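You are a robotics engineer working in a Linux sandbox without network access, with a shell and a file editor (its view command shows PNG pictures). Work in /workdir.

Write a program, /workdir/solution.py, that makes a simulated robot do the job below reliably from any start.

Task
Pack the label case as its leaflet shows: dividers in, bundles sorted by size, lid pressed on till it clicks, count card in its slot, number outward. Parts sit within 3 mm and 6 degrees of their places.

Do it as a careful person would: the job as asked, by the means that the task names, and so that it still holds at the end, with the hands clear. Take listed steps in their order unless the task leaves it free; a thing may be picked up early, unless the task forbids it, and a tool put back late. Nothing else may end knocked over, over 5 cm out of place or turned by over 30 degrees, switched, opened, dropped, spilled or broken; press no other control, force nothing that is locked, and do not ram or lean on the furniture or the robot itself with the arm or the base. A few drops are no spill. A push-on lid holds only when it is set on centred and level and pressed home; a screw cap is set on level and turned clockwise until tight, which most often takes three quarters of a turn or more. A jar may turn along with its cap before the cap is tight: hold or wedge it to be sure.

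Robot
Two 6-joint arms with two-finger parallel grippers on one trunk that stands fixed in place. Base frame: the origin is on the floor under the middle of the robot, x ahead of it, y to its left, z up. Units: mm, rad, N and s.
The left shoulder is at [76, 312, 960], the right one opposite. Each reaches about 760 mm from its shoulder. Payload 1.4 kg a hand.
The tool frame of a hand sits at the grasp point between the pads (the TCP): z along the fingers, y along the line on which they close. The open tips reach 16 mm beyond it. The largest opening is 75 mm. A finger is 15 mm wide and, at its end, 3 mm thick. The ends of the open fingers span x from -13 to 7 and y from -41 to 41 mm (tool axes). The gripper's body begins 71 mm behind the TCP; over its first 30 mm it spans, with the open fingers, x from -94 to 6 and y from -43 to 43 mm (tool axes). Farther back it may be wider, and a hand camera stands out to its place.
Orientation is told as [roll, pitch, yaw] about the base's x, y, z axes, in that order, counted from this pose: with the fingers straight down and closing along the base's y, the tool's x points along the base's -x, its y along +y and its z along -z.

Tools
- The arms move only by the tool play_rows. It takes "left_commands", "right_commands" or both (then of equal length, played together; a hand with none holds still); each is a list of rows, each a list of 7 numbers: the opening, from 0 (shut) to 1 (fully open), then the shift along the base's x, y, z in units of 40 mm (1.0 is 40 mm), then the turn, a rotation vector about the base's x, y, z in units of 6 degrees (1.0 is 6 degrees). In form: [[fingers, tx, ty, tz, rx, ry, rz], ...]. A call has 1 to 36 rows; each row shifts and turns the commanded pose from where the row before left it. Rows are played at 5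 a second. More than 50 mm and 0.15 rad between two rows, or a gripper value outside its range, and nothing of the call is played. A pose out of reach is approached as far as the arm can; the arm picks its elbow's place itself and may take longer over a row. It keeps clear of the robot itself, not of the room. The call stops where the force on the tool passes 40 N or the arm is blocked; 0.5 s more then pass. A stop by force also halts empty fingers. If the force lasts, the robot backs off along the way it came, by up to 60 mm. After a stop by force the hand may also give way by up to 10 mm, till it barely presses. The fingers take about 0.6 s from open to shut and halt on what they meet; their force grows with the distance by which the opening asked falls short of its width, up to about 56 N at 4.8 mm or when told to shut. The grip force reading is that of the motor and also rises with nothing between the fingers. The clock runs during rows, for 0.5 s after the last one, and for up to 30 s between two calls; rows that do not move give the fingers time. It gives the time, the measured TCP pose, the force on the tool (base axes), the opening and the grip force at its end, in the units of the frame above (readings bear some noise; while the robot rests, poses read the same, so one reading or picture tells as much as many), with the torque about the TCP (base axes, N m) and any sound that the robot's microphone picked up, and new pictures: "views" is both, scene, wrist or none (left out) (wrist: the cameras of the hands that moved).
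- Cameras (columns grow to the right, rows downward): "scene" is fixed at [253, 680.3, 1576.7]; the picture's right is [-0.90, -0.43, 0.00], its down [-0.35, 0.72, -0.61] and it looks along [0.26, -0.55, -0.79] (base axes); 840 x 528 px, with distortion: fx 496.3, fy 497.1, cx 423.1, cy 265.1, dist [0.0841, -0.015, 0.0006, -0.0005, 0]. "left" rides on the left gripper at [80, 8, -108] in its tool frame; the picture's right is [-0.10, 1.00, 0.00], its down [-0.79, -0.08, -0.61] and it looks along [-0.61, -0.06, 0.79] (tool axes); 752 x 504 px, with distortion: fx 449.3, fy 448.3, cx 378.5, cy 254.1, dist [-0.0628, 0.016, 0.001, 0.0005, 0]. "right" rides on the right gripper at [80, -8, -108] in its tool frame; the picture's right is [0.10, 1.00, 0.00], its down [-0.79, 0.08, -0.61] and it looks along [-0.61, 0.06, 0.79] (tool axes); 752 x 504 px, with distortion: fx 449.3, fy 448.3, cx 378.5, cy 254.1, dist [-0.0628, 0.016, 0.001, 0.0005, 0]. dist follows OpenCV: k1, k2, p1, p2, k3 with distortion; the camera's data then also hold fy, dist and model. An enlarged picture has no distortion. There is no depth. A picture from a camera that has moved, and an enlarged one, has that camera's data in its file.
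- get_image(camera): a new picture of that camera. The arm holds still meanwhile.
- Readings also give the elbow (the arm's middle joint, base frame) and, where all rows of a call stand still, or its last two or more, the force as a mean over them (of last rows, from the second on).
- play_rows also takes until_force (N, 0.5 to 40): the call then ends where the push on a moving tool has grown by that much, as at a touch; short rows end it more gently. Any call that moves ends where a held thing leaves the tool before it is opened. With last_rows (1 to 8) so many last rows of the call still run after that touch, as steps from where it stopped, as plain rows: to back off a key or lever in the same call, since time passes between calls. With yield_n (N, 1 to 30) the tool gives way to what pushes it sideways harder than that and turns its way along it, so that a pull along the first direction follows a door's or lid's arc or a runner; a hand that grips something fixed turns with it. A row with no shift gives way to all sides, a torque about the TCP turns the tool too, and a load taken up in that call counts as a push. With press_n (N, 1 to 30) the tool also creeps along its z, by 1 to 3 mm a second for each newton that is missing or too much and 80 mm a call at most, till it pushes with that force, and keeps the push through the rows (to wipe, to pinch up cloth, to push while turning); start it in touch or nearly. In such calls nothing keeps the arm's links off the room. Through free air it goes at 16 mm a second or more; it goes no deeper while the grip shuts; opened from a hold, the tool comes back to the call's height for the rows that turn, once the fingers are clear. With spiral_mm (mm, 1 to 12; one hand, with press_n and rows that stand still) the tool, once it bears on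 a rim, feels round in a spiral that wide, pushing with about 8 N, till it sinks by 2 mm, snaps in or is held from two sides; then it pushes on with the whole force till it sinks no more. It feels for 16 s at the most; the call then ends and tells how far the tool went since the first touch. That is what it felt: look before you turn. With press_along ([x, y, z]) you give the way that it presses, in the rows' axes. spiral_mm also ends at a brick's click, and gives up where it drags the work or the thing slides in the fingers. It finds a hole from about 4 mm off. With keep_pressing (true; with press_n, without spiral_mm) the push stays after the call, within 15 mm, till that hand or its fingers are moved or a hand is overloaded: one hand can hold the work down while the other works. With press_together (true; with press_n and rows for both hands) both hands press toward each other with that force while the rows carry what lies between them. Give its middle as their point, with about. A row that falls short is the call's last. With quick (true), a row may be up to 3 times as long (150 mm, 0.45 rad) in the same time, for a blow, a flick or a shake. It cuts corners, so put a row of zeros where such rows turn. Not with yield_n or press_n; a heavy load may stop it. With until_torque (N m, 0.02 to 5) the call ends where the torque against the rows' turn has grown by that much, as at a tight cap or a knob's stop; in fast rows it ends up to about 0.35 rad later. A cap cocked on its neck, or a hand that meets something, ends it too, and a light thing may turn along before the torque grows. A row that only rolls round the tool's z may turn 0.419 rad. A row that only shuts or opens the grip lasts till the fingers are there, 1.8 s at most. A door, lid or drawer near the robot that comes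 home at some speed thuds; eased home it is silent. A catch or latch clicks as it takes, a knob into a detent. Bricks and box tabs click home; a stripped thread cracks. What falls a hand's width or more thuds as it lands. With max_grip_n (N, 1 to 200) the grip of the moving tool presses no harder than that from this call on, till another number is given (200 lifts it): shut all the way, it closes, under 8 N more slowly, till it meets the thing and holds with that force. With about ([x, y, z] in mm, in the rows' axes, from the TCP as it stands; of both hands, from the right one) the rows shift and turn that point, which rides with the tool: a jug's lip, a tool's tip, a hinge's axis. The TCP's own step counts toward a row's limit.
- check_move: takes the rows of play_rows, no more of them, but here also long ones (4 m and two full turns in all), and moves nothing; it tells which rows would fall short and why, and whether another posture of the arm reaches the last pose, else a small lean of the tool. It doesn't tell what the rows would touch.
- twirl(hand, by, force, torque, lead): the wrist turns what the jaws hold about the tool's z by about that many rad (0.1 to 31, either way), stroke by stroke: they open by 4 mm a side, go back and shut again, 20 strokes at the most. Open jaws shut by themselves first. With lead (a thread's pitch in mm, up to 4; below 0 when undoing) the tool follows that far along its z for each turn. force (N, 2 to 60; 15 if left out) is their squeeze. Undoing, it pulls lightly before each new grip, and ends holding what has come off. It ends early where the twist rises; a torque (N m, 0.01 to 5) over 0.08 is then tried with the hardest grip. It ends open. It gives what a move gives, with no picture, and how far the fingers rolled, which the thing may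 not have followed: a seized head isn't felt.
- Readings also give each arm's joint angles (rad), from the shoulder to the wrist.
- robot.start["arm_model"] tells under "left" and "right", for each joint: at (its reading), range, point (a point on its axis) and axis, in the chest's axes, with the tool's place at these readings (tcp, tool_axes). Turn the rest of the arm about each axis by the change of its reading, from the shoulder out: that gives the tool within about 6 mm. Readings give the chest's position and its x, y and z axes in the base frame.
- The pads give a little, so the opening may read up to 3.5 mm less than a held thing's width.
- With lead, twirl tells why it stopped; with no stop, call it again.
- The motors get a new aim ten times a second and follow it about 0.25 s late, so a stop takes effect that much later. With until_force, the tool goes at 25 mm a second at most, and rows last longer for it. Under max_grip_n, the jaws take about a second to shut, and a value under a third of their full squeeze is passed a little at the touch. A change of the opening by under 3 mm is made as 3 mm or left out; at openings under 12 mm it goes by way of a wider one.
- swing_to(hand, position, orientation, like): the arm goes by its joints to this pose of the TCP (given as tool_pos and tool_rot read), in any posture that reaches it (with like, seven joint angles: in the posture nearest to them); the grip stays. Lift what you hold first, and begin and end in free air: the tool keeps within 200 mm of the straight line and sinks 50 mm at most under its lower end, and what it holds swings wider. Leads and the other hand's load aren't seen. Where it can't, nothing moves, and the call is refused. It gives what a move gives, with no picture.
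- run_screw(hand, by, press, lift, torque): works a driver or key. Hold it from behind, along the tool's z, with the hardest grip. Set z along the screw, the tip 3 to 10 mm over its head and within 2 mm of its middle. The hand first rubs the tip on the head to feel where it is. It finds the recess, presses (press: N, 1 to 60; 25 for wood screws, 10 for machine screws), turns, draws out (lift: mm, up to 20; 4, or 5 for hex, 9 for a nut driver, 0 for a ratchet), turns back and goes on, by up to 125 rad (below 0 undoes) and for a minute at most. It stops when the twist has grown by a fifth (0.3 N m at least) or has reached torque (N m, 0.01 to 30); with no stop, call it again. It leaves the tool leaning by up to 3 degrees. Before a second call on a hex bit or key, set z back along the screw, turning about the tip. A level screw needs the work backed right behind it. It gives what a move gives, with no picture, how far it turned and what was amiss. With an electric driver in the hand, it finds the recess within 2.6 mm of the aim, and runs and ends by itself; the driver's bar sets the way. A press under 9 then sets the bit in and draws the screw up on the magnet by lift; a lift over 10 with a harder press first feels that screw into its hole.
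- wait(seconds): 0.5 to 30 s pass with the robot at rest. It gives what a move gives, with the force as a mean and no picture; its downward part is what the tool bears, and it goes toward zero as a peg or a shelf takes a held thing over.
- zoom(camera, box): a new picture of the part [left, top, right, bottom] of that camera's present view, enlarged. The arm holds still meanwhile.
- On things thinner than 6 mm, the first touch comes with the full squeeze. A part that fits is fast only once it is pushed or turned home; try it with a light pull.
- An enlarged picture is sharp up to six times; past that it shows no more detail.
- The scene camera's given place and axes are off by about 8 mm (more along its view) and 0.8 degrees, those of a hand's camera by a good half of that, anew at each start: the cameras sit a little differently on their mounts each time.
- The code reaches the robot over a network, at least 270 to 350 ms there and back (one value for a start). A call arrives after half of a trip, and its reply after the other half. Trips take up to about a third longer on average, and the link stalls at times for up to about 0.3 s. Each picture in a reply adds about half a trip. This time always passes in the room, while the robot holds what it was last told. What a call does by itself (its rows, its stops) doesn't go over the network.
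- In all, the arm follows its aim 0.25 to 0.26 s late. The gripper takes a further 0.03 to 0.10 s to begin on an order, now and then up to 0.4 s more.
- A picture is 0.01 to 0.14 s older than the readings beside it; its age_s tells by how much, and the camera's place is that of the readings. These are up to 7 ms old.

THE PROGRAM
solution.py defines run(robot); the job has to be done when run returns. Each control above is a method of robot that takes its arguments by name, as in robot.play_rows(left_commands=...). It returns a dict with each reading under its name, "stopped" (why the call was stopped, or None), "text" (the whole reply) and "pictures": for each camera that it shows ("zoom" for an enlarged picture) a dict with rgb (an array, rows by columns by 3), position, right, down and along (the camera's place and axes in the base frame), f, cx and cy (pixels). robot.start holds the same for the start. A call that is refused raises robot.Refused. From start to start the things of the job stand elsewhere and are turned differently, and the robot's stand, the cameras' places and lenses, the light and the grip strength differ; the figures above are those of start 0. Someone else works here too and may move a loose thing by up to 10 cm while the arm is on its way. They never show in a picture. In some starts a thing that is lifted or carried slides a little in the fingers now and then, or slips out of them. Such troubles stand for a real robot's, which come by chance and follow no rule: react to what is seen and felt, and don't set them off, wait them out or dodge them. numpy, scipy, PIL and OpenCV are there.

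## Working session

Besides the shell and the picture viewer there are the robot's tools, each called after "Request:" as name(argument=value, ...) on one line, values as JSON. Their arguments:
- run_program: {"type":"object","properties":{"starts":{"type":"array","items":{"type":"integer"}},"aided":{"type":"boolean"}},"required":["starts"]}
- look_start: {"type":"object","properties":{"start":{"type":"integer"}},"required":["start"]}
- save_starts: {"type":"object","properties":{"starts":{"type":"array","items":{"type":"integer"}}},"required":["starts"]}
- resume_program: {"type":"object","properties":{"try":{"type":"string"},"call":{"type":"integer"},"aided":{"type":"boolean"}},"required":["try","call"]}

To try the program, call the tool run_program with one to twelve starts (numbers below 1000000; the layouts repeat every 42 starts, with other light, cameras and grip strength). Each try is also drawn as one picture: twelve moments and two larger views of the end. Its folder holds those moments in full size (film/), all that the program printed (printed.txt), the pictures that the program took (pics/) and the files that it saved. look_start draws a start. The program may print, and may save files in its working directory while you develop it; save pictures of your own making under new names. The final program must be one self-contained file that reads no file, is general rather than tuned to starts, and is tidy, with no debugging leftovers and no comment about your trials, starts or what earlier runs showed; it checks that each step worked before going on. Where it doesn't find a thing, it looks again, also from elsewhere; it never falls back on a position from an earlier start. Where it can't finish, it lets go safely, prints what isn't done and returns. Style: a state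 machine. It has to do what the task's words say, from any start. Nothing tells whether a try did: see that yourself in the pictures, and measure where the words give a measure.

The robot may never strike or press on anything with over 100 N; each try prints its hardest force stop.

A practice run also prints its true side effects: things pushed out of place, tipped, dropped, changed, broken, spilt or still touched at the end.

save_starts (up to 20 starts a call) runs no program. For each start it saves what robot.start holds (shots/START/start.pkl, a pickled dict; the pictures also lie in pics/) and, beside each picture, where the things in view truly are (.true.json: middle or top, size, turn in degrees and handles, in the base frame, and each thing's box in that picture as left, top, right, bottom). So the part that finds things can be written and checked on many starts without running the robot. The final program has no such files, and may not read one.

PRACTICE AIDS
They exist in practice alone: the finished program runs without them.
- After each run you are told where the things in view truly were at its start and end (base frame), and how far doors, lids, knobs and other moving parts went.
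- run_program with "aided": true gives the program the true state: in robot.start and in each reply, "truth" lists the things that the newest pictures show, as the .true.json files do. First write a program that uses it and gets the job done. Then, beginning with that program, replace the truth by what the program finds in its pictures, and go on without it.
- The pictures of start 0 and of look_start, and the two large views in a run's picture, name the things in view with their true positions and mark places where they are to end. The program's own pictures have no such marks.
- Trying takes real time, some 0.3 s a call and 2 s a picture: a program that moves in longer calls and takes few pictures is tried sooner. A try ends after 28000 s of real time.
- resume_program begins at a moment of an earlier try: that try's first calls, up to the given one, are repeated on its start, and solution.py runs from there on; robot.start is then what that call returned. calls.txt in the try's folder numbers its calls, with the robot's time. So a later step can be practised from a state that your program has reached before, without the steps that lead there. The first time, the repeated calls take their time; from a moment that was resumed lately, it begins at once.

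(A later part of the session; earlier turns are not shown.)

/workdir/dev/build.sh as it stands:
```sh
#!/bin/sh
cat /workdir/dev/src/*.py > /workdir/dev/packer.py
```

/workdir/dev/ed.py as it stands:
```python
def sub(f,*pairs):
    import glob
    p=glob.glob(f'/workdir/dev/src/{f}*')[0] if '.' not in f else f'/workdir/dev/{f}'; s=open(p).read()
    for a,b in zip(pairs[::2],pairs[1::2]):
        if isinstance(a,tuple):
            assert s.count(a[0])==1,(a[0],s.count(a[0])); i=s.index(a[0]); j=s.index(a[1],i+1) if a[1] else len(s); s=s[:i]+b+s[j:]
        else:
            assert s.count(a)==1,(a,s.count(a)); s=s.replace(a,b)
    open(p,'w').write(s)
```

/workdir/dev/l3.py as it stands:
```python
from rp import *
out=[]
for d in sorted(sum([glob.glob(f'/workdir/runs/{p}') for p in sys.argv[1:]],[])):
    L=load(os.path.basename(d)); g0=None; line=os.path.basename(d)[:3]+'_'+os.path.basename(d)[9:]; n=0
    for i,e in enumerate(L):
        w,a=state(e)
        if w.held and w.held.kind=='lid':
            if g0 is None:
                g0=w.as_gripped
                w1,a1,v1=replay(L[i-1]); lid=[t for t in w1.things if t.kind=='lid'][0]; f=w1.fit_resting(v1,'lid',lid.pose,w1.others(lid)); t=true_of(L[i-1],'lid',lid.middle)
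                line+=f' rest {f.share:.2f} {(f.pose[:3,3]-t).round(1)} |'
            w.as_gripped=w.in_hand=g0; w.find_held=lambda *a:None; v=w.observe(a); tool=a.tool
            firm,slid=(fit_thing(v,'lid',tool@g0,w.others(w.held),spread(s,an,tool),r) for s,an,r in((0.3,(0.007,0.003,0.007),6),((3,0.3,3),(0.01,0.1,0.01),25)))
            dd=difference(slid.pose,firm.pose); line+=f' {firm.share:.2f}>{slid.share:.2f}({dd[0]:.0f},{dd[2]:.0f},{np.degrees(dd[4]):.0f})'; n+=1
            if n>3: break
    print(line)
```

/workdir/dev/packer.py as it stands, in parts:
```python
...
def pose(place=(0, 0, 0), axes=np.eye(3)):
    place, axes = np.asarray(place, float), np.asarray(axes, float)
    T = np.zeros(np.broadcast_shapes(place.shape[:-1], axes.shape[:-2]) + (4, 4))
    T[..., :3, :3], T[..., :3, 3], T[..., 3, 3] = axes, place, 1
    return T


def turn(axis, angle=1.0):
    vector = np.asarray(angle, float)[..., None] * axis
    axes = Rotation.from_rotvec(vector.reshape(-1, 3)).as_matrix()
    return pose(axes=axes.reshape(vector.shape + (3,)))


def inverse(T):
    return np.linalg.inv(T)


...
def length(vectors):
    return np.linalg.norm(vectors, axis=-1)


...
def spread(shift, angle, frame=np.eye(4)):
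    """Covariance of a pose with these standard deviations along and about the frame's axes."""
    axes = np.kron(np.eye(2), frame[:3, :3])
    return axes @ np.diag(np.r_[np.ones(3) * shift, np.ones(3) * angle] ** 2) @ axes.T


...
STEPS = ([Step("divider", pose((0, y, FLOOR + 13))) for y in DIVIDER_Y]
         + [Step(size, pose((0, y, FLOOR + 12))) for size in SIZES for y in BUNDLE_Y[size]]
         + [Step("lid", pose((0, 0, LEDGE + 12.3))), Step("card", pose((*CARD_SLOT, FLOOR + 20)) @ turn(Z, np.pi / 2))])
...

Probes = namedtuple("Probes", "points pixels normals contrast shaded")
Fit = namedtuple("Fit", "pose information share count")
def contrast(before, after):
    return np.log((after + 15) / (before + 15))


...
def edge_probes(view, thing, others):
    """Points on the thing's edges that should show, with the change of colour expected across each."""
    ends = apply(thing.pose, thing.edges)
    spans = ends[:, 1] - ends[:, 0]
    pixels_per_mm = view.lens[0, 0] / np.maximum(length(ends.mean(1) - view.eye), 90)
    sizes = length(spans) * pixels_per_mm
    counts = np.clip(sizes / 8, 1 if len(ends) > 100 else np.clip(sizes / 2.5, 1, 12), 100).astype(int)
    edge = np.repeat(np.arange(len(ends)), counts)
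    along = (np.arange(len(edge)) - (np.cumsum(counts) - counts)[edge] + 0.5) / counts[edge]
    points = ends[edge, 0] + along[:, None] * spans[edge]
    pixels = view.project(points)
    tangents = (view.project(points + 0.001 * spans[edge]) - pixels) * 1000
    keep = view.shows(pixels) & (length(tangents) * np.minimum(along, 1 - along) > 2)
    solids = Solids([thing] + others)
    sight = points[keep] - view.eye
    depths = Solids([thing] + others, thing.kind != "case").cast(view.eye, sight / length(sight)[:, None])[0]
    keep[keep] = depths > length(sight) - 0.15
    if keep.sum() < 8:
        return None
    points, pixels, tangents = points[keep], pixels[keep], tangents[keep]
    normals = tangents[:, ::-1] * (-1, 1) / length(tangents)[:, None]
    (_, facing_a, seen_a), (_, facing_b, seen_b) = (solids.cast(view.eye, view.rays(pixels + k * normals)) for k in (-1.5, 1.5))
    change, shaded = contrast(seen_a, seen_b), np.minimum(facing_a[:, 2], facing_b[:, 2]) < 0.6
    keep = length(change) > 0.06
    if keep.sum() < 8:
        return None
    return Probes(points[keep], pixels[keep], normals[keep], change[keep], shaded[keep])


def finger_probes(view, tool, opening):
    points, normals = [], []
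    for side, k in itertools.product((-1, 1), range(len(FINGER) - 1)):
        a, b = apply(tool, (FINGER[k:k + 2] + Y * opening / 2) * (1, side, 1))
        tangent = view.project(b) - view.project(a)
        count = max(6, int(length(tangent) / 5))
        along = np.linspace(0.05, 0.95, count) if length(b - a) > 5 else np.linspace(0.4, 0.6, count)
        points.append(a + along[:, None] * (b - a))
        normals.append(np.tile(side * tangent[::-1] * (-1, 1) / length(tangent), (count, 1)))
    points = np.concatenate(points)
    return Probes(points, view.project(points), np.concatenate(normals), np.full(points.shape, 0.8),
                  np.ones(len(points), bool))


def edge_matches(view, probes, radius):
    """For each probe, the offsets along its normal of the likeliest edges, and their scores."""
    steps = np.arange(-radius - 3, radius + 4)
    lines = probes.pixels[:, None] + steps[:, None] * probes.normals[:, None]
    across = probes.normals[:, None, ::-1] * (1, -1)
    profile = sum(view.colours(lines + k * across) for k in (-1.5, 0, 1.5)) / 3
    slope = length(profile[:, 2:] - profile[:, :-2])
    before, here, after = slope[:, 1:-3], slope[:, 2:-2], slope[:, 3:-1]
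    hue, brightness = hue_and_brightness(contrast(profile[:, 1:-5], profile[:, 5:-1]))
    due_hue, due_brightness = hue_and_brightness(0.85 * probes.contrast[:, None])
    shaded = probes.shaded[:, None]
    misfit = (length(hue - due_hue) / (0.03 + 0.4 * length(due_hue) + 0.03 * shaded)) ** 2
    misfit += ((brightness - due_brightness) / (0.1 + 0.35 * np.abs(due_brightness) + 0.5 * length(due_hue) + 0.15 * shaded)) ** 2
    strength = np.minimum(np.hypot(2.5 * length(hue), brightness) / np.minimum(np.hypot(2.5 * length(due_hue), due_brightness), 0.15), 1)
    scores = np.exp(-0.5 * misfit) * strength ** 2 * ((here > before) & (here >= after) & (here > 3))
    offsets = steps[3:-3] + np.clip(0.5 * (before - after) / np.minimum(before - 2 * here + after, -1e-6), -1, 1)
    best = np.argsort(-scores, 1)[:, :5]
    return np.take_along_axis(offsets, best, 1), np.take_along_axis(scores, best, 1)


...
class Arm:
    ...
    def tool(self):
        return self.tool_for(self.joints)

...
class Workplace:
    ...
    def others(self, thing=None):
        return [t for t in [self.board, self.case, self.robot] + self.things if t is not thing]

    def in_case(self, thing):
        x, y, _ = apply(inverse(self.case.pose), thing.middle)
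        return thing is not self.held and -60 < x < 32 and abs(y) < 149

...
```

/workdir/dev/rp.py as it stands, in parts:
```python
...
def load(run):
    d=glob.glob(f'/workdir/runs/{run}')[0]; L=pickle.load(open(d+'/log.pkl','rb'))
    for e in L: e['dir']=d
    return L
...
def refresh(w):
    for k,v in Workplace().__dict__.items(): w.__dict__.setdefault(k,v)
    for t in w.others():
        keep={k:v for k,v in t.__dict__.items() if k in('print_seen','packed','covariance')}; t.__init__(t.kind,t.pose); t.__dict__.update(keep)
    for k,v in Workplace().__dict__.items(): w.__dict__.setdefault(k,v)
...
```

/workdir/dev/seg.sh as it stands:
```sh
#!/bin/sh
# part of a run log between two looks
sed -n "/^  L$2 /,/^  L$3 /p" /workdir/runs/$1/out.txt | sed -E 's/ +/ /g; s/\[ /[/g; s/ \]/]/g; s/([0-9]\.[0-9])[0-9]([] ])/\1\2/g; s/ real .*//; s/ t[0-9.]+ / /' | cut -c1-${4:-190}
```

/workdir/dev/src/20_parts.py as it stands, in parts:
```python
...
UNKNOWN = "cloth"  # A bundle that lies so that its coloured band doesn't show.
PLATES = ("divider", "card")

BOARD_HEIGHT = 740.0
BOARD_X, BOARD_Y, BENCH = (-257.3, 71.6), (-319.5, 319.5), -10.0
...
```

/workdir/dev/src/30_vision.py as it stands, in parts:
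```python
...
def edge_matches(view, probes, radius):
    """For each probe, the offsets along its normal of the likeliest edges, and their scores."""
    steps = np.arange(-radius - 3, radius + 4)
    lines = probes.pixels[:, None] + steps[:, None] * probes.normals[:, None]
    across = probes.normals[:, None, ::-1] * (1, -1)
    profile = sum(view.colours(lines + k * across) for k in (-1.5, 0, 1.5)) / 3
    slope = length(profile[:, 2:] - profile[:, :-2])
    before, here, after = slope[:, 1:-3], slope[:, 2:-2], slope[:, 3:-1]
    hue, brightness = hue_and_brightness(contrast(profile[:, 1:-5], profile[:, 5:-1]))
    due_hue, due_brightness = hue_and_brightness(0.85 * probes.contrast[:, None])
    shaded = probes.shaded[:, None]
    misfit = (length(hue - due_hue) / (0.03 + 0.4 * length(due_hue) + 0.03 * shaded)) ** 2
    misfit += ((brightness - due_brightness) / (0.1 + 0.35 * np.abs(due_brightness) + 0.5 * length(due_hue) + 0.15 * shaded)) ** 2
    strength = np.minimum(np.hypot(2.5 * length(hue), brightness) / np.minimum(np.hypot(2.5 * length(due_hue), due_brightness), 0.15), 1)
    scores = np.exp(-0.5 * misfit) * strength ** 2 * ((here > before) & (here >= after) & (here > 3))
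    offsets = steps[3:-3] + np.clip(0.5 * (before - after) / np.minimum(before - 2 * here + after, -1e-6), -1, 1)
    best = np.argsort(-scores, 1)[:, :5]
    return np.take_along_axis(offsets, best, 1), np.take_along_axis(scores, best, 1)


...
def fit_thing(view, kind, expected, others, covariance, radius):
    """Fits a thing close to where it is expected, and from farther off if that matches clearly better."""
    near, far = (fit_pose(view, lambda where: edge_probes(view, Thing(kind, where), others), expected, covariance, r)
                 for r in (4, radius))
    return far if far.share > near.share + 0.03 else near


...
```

```bash
cd /workdir/dev && cat > d3.py <<'E'
from rp import *
V=pickle.load(open('/tmp/d1.pkl','rb'))
for r,i,tag,w,a,v,tr in V: v.image=v.image.astype(np.float32); refresh(w)
ep=packer.edge_probes
def propped(t,where):
    out=[]
    for ax,side in ((Y,X),(-Y,-X),(-X,Y),(X,-Y)):
        e=pose(side*t.half-Z*t.half); out.append(where@e@turn(ax,.27)@inverse(e))
    return out
for K in (1,2.5,4):
    def ep_(view,thing,others):
        p=ep(view,thing,others)
        return p and p._replace(shaded=np.where(p.shaded,K,max(K-2,0)).astype(float))
    packer.edge_probes=ep_
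    R={}
    for r,i,tag,w,a,v,tr in V:
        if tag=='held':
            f=fit_thing(v,'divider',a.tool@w.as_gripped,w.others(w.held),spread(0.3,(0.007,0.003,0.007),a.tool),6)
            g=fit_thing(v,'divider',a.tool@w.as_gripped,w.others(w.held),spread((3,.3,3),(0.01,0.1,0.01),a.tool),25)
            R.setdefault(tag,[]).append((f.share,g.share-f.share)); continue
        for t in [t for t in w.things if t.kind=='divider' and w.in_case(t)]:
            g=min((w.case.pose@s.goal for s in STEPS[:2]),key=lambda g:length(g[:3,3]-t.middle)); z=min(tr,key=lambda p:length(p-g[:3,3])) if tr else None
            sp=spread((.8,.8,.1),(.005,.005,.03)); f=fit_thing(v,'divider',g,w.others(t),sp,6)
            if f.count<25 or z is None or length(z-g[:3,3])>25: continue
            alt=max(fit_thing(v,'divider',p,w.others(t),spread(1.5,.04),8).share for p in propped(t,g)[:2])
            if abs(z[2]-17)>2: print('  bad',r,i,tag,'%.2f %.2f'%(f.share,alt)); continue
            R.setdefault(tag,[]).append((f.share,alt-f.share))
    for k,x in R.items(): x=np.array(x); print(K,k,len(x),np.percentile(x[:,0],[0,5,25,50,75]).round(2),'alt-',np.percentile(x[:,1],[50,90,97,100]).round(2))
E
sed -i 's/(0.03 + 0.4 \* length(due_hue) + 0.03 \* shaded)/(0.03 + 0.4 * length(due_hue) + 0.03 * (shaded > 0))/' src/30_vision.py; sh build.sh; time python3 d3.py
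```

```text
  bad 023_start131 17 verify 0.17 0.57
  bad 023_start131 18 verify 0.53 0.64
  bad 023_start131 35 verify 0.27 0.50
1 held 105 [0.1  0.21 0.38 0.49 0.57] alt- [0.06 0.18 0.34 0.48]
1 verify 72 [0.35 0.44 0.58 0.75 0.85] alt- [-0.38 -0.16 -0.07 -0.03]
1 inspect 25 [0.25 0.3  0.48 0.58 0.81] alt- [-0.07  0.07  0.12  0.15]
  bad 023_start131 17 verify 0.22 0.63
  bad 023_start131 18 verify 0.46 0.69
  bad 023_start131 35 verify 0.31 0.51
2.5 held 105 [0.22 0.44 0.62 0.71 0.77] alt- [0.05 0.17 0.23 0.5 ]
2.5 verify 72 [0.49 0.65 0.76 0.83 0.91] alt- [-0.4  -0.25 -0.12 -0.04]
2.5 inspect 25 [0.38 0.4  0.69 0.82 0.91] alt- [-0.1   0.04  0.14  0.22]
  bad 023_start131 17 verify 0.27 0.71
  bad 023_start131 18 verify 0.57 0.75
  bad 023_start131 35 verify 0.28 0.53
4 held 105 [0.24 0.53 0.71 0.77 0.85] alt- [0.04 0.17 0.22 0.46]
4 verify 72 [0.65 0.71 0.8  0.85 0.92] alt- [-0.38 -0.25 -0.14 -0.03]
4 inspect 25 [0.41 0.55 0.74 0.85 0.93] alt- [-0.12  0.04  0.11  0.12]
real	0m23.937s
user	0m23.015s
sys	0m0.876s
```

```bash
cd /workdir/dev && f(){ sh seg.sh 023_start$1 $2 $3 175 | grep -v '^== \(carry\|choose\|insert\|grasp\|approach\)' | sed 's/EXTRA.*//; s/case \[[^]]*\] [-0-9.]* //'; }; f 86 15 25 | grep -v '^ #'; echo; f 86 160 169 | grep -v '^ #'; echo; f 59 67 68 | head -8;echo; f 113 126 127 | head -8; echo; f 147 114 115 | head -8; echo; f 151 129 130 | head -8
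```

```text
 L15 #63 tool [-56.2 134.8 54.3] lag 0.7 b0.70/337 c0.97/589 h0.50/66 h0.52/67 off [0.5 -0.1 16.8] [0.1 0.0 -0.2] slide [-0.2 0.4 0.2] 0.1 ERR [-1.2 0.3 
 L16 #67 tool [-56.5 134.2 49.2] lag 4.3 b0.66/327 c0.96/617 h0.48/66 h0.50/68 off [0.2 -0.7 11.6] [0.2 0.0 0.0] slide [-0.1 0.4 0.3] 0.1 ERR [-0.5 0.7 -
== retry #67
 L17 #70 tool [-56.9 134.2 67.7] lag -0.3 b0.66/321 c0.98/536 h0.44/64 h0.52/66 off [-0.1 -0.8 30.2] [0.1 0.1 0.5] slide [-0.2 0.3 0.2] 0.1 ERR [-0.9 0.6
== set_down #70
 L18 #72 tool [-57.2 134.2 54.9] lag 0.4 b0.67/338 c0.96/602 h0.44/66 h0.46/67 off [-0.4 -0.7 17.3] [0.1 -0.0 -0.3] slide [-0.2 0.4 0.2] 0.1 ERR [-1.2 0.
 L19 #74 tool [-57.5 135.5 50.6] lag -1.7 b0.69/330 c0.95/615 h0.44/66 h0.45/67 off [-0.7 0.5 13.1] [0.1 0.0 -0.0] slide [-0.2 0.4 0.2] 0.1 ERR [-0.5 -0.
 L20 #76 tool [-56.8 135.2 51.9] lag -1.2 b0.69/342 c0.96/607 h0.54/65 h0.55/66 off [0.1 0.2 14.4] [0.0 -0.1 0.0] slide [-0.2 0.4 0.2] 0.1 ERR [-0.6 0.7 
 L21 #80 tool [-56.0 135.7 49.4] lag 4.3 b0.67/328 c0.95/615 h0.52/66 h0.50/66 off [0.8 0.7 11.9] [-0.0 -0.1 0.2] slide [-0.2 0.4 0.2] 0.1 ERR [-0.9 0.1 
== retry #80
 L22 #83 tool [-56.5 135.8 69.0] lag 0.5 b0.68/317 c0.98/521 h0.62/63 h0.63/63 off [0.3 0.7 31.6] [-0.1 0.0 0.7] slide [-0.2 0.3 0.2] 0.1 ERR [-0.4 0.1 -
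== set_down #83
 L23 #85 tool [-57.1 134.3 56.6] lag 2.2 b0.69/340 c0.97/586 h0.38/66 h0.42/67 off [-0.2 -0.6 19.0] [0.0 -0.1 -0.3] slide [-0.1 0.4 0.2] 0.1 ERR [-1. -0.
 L24 #87 tool [-57.3 134.5 54.8] lag 1.0 b0.71/339 c0.97/595 h0.52/66 h0.52/66 off [-0.5 -0.5 17.2] [-0.0 -0.0 -0.0] slide [-0.2 0.4 0.2] 0.1 ERR [-1.3 -
 L25 #92 tool [-56.9 134.6 48.4] lag 5.5 b0.67/331 c0.95/625 h0.32/63 h0.37/65 off [-0.1 -0.3 10.7] [0.0 -0.3 0.2] slide [-0.0 0.4 0.3] 0.1 ERR [-0.9 0. 

 L160 #516 tool [-80.3 -126.4 60.7] lag -0.4 b0.57/180 c0.78/318 h0.95/37 h0.95/38 off [0.9 -0.2 14.2] [0.1 0.0 0.2] slide [1.1 0.0 0.4] 0.2 ERR [2. -0.4
 L161 #518 tool [-80.7 -126.4 60.4] lag -0.5 b0.54/175 c0.71/315 h0.92/37 h0.86/36 off [0.5 -0.3 14.0] [0.0 0.4 0.2] slide [1.0 0.0 0.4] 0.2 ERR [1.5 -0.
 L162 #522 tool [-81.3 -124.8 58.3] lag 4.5 b0.57/170 c0.74/312 h0.81/37 h0.92/37 off [-0.2 -0.9 11.9] [0.4 0.3 -0.0] slide [1.1 0.0 0.4] 0.2 ERR [2. 0.3 
== retry #522
 L163 #525 tool [-79.7 -121.9 76.0] lag -0.3 b0.75/199 c0.80/238 h1.00/37 h1.00/36 off [1.2 1. 29.5] [0.1 0.1 0.0] slide [1.0 0.0 0.4] 0.2 ERR [1.6 1.1 0.
 L164 #527 tool [-82.7 -122.9 63.8] lag 1.3 b0.72/176 c0.84/271 h0.92/37 h0.89/36 off [-1.3 2.3 17.3] [0.1 0.3 0.2] slide [1.0 0.0 0.4] 0.2 ERR [1.6 -0.9
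 L165 #529 tool [-82.3 -126.1 61.5] lag 0.5 b0.53/174 c0.78/313 h0.84/37 h0.83/36 off [-0.9 0.1 15.1] [0.2 0.1 0.1] slide [1.0 0.0 0.4] 0.2 ERR [2. -1. 1
 L166 #531 tool [-81.5 -126.9 62.4] lag 0.5 b0.66/178 c0.77/311 h0.97/37 h1.00/37 off [-0.0 -0.6 15.9] [0.2 -0.0 0.2] slide [1.1 0.0 0.4] 0.2 ERR [1.8 -0
 L167 #533 tool [-81.7 -127.9 59.8] lag -0.7 b0.50/166 c0.78/286 h0.92/37 h0.89/37 off [-0.4 -1.2 13.3] [0.1 0.3 -0.2] slide [1.1 0.0 0.4] 0.2 ERR [1.6 -
 L168 #535 tool [-81.5 -128.3 61.4] lag 0.1 b0.54/168 c0.81/300 h0.92/37 h0.95/37 off [-0.0 -2.0 14.9] [0.2 0.3 -0.2] slide [1.1 0.0 0.4] 0.2 ERR [1.8 -1
 L169 #539 tool [-80.9 -127.7 58.3] lag 4.6 b0.56/159 c0.69/326 h0.89/37 h0.89/36 off [0.3 -2.5 11.9] [0.3 0.3 -0.2] slide [1.0 0.1 0.4] 0.2 ERR [1.4 -0.6

 L67 #214 tool [-266.8 -190.2 61.9] lag 0.8 b0.96/79 c0.00/0
 again xxl True 0.67/165 at [-264.0 -187.0 10.0] [-8. 20. 157.] moved [-1.0 1.2 -0.1] [0.2 1.3 -0.1] ERR [-0.5 1. 0.1]
 #215 r n2 g42 d [0.0 1.1 -7.6] w 41.9 0.1 F [-0.5, -0.9, 0.5] 
 #216 r n4 g42 d [0.1 0.9 -22.7] w 41.9 0.1 F [-1.5, -0.9, 0.1] {'until_force': 15} 
 #217 r n5 g42 d [0.4 0.9 -24.4] w 41.9 0.1 F [-1.5, -0.4, 0.4] {'until_force': 15} 
 #218 r n5 g42 d [0.4 0.9 -24.4] w 41.9 0.1 F [-0.9, 0.5, 1.4] {'until_force': 15} 
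 #219 r n5 g42 d [0.3 0.8 -24.4] w 41.9 0.1 F [-0.5, -1.3, 1.0] {'until_force': 15} 
== back_away #219

 L126 #389 tool [-269.7 168.1 59.4] lag 0.6 b0.67/43 c0.00/0
 again xxxl True 0.92/146 at [-274.0 170.5 6.9] [-2. 17. 174.] moved [-0.7 0.6 -0.7] [-1.1 -5.2 -0.2] ERR [-1.4 0.6 -1.]
 #390 r n2 g42 d [-4.2 1.5 -9.1] w 42.1 0.1 F [-0.1, -2.4, -0.7] 
 #391 r n4 g42 d [-0.2 0.8 -22.0] w 42.1 0.0 F [-0.5, -2.4, 0.2] {'until_force': 15} 
 #392 r n3 g42 d [-0.5 0.4 -16.7] w 42.1 0.0 F [-0.5, -1.8, 0.4] {'until_force': 15} 
 #393 r n3 g42 d [-0.5 0.3 -16.7] w 42.1 0.1 F [-0.4, -1.9, 0.5] {'until_force': 15} 
 #394 r n3 g42 d [-0.5 0.3 -16.7] w 42.1 0.1 F [-1.8, -2.0, 0.5] {'until_force': 15} 
== back_away #394

 L114 #342 tool [-285.1 45.6 50.4] lag 1.7 b1.00/92 c0.00/0
 again xxxl True 0.64/108 at [-282.7 47.9 3.9] [-90. 0. 87.] moved [-0.3 3.5 0.0] [-0.1 -0.4 0.5] ERR [-0.1 4. -0.1]
 #343 r n2 g59 d [-4.1 3.5 -9.9] w 58.9 0.1 F [0.9, -0.8, 0.2] 
 #344 r n2 g59 d [-2.8 3.6 -8.1] w 58.9 0.0 F [-0.5, -1.6, 1.4] 
 #345 r n2 g59 d [-2.9 3.0 -7.5] w 58.9 0.0 F [0.3, -2.3, 0.7] 
 #346 r n2 g59 d [-2.9 3.0 -7.5] w 58.9 0.0 F [-0.3, -2.0, 1.3] 
== back_away #346
 #347 r n4 g59 d [0.2 -0.1 30.0] w 58.9 0.0 F [1.3, 4.2, -1.1] 

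 L129 #397 tool [-239.6 32. 47.4] lag 0.7 b0.86/70 c0.65/31
 again xxxl True 0.58/103 at [-232.7 36.2 2.8] [-11. 85. -143.] moved [2.6 -1.1 -2.7] [0.4 -0.6 2.3] ERR [5.9 7.3 -9.1]
 #398 l n2 g42 d [0.2 -2.3 -10.8] w 42.3 0.1 F [-0.6, 2.3, -0.2] 
 #399 l n4 g42 d [-0.1 -0.0 -21.9] w 42.3 0.2 F [-1.6, 1.9, 2.3] {'until_force': 15} 
 #400 l n1 g42 d [-0.0 -0.0 -0.8] w 42.3 0.0 F [-3.2, 4.2, 4.2] {'until_force': 15} 
 #401 l n1 g42 d [-0.1 -0.0 -0.7] w 42.3 0.1 F [-2.4, 2.7, 3.8] {'until_force': 15} 
 #402 l n1 g42 d [-0.2 -0.0 -0.8] w 42.3 0.0 F [-0.8, -2.3, 3.1] {'until_force': 15} 
== back_away #402
```

```bash
cd /workdir/dev && python3 - <<'E'
from ed import *
sub('30','"points pixels normals contrast shaded")','"points pixels normals contrast doubt")',
'''    change, shaded = contrast(seen_a, seen_b), np.minimum(facing_a[:, 2], facing_b[:, 2]) < 0.6
''','''    change, shaded = contrast(seen_a, seen_b), np.minimum(facing_a[:, 2], facing_b[:, 2]) < 0.6
    doubt = 0.15 * shaded + 0.4 * (thing.kind in COLOURLESS)
''','change[keep], shaded[keep])','change[keep], doubt[keep])',
'''                  np.ones(len(points), bool))''','''                  np.full(len(points), 0.15))''',
'    shaded = probes.shaded[:, None]\n','    doubt = probes.doubt[:, None]\n',
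'0.03 * (shaded > 0)','0.03 * (doubt > 0)','+ 0.15 * shaded)) ** 2','+ doubt)) ** 2')
sub('20','PLATES = ("divider", "card")\n','PLATES = ("divider", "card")\nCOLOURLESS = ("divider", "lid")  # How bright these look beside other things depends on the shadows.\n')
E
sh build.sh; python3 l3.py '023*' '021_start1[01]*'; cat /workdir/runs/02[13]*/out.txt | python3 -c "
import re,sys,numpy as np
R=[]
for l in sys.stdin:
    m=re.match(r'  again (x+l|lid|card) \w+ ([\d.]+)/(\d+) at .* ERR \[(.*)\]',l)
    if m and int(m[3])>=25: e=np.array(m[4].split(),float); R.append((m[1][0],float(m[2]),abs(e[2])<2.5 and abs(e[1])<3 and abs(e[0])<5))
for k in 'xlc':
  for g in (True,False): print(k,g,np.histogram([r[1] for r in R if r[0]==k and r[2]==g],[0,.3,.45,.5,.55,.6,.65,.7,.8,1.01])[0])
"
```

```text
021_102 rest 0.95 [ 0.7  0.2 -1.9] | 0.59>0.89(-2,2,3) 0.76>0.82(-4,4,4) 0.80>0.79(1,-1,0) 0.84>0.85(2,-3,-1)
021_108 rest 0.80 [0.4 0.1 0.1] | 0.62>0.57(3,-4,-0) 0.56>0.82(-2,0,4) 0.56>0.84(-2,0,4) 0.74>0.76(2,-3,0)
021_110 rest 0.92 [-0.2 -0.4  0.1] | 0.48>0.76(-3,1,3) 0.49>0.68(-3,2,3) 0.45>0.67(-3,1,3) 0.44>0.78(-4,1,4)
021_111 rest 0.95 [ 0.9 -0.2 -1.9] | 0.54>0.76(-2,2,3) 0.66>0.86(-3,3,3) 0.53>0.76(-2,2,3) 0.70>0.72(1,-1,0)
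021_113
023_113 rest 0.91 [ 2.2 -0.6 -2.9] | 0.61>0.83(-3,2,3) 0.57>0.75(-2,-1,4) 0.75>0.77(-1,2,3) 0.76>0.86(2,-3,1)
023_131 rest 0.84 [-0.2 -0.1  0.2] | 0.73>0.74(1,-0,-0) 0.67>0.64(1,-0,-0) 0.72>0.72(1,-0,-0) 0.67>0.72(1,-1,-0)
023_133 rest 0.83 [ 0.3  0.5 -0. ] | 0.53>0.79(-3,2,4) 0.81>0.75(-2,2,3) 0.57>0.78(-2,2,3) 0.63>0.89(-4,0,2)
023_137 rest 0.89 [0.2 0.  0.3] | 0.64>0.65(0,-0,0) 0.67>0.77(-1,1,-0) 0.77>0.69(1,-1,0) 0.65>0.66(-0,-0,0)
023_138 rest 0.70 [ 1.4 -1.2  0.3] | 0.83>0.78(-5,1,8) 0.72>0.79(-6,1,7) 0.73>0.79(-6,1,7) 0.54>0.73(-4,1,3)
023_143 rest 0.92 [-0.  -0.1  0.2] | 0.54>0.77(-4,2,4) 0.58>0.76(-3,2,3) 0.46>0.71(-4,2,4) 0.64>0.75(-4,2,3)
023_147 rest 0.81 [ 0.6 -1.2 -0. ] | 0.71>0.66(-1,1,1) 0.75>0.75(0,-0,0) 0.49>0.70(-3,1,2) 0.47>0.77(-1,-1,1)
023_151 rest 0.85 [ 0.3 -0.3  0.2] | 0.60>0.61(-0,-0,0) 0.60>0.61(0,-0,-0) 0.60>0.71(-1,2,3) 0.58>0.61(-1,2,3)
023_47 rest 0.82 [-0.2 -0.8  0.2] | 0.71>0.70(1,-0,-0) 0.69>0.74(-4,2,4) 0.63>0.66(1,-0,-0) 0.60>0.61(1,-0,-0)
023_59 rest 0.86 [-0.7 -0.1  0.1] | 0.59>0.76(-3,1,4) 0.48>0.77(-3,2,4) 0.44>0.79(-3,1,4) 0.56>0.75(-3,1,4)
023_63 rest 0.75 [ 0.4 -1.   0.1] | 0.55>0.72(4,-2,-3) 0.49>0.75(-4,2,3) 0.47>0.75(-4,1,4) 0.54>0.71(-3,2,3)
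023_86 rest 0.77 [2.1 1.3 0.2] | 0.36>0.69(-2,-1,1) 0.34>0.74(-2,-1,1) 0.46>0.77(-2,-1,1) 0.37>0.73(-2,-1,1)
x True [  1   1   3   1   2   6  10  32 549]
x False [23  6  5  3  2  2  1  8 65]
l True [ 0  0  0  1  3  6  3 21 32]
l False [11  4  4  0  0  1  0  2  0]
c True [ 0  1  0  0  1 11 12  7 12]
c False [0 0 0 0 0 1 2 4 0]
```

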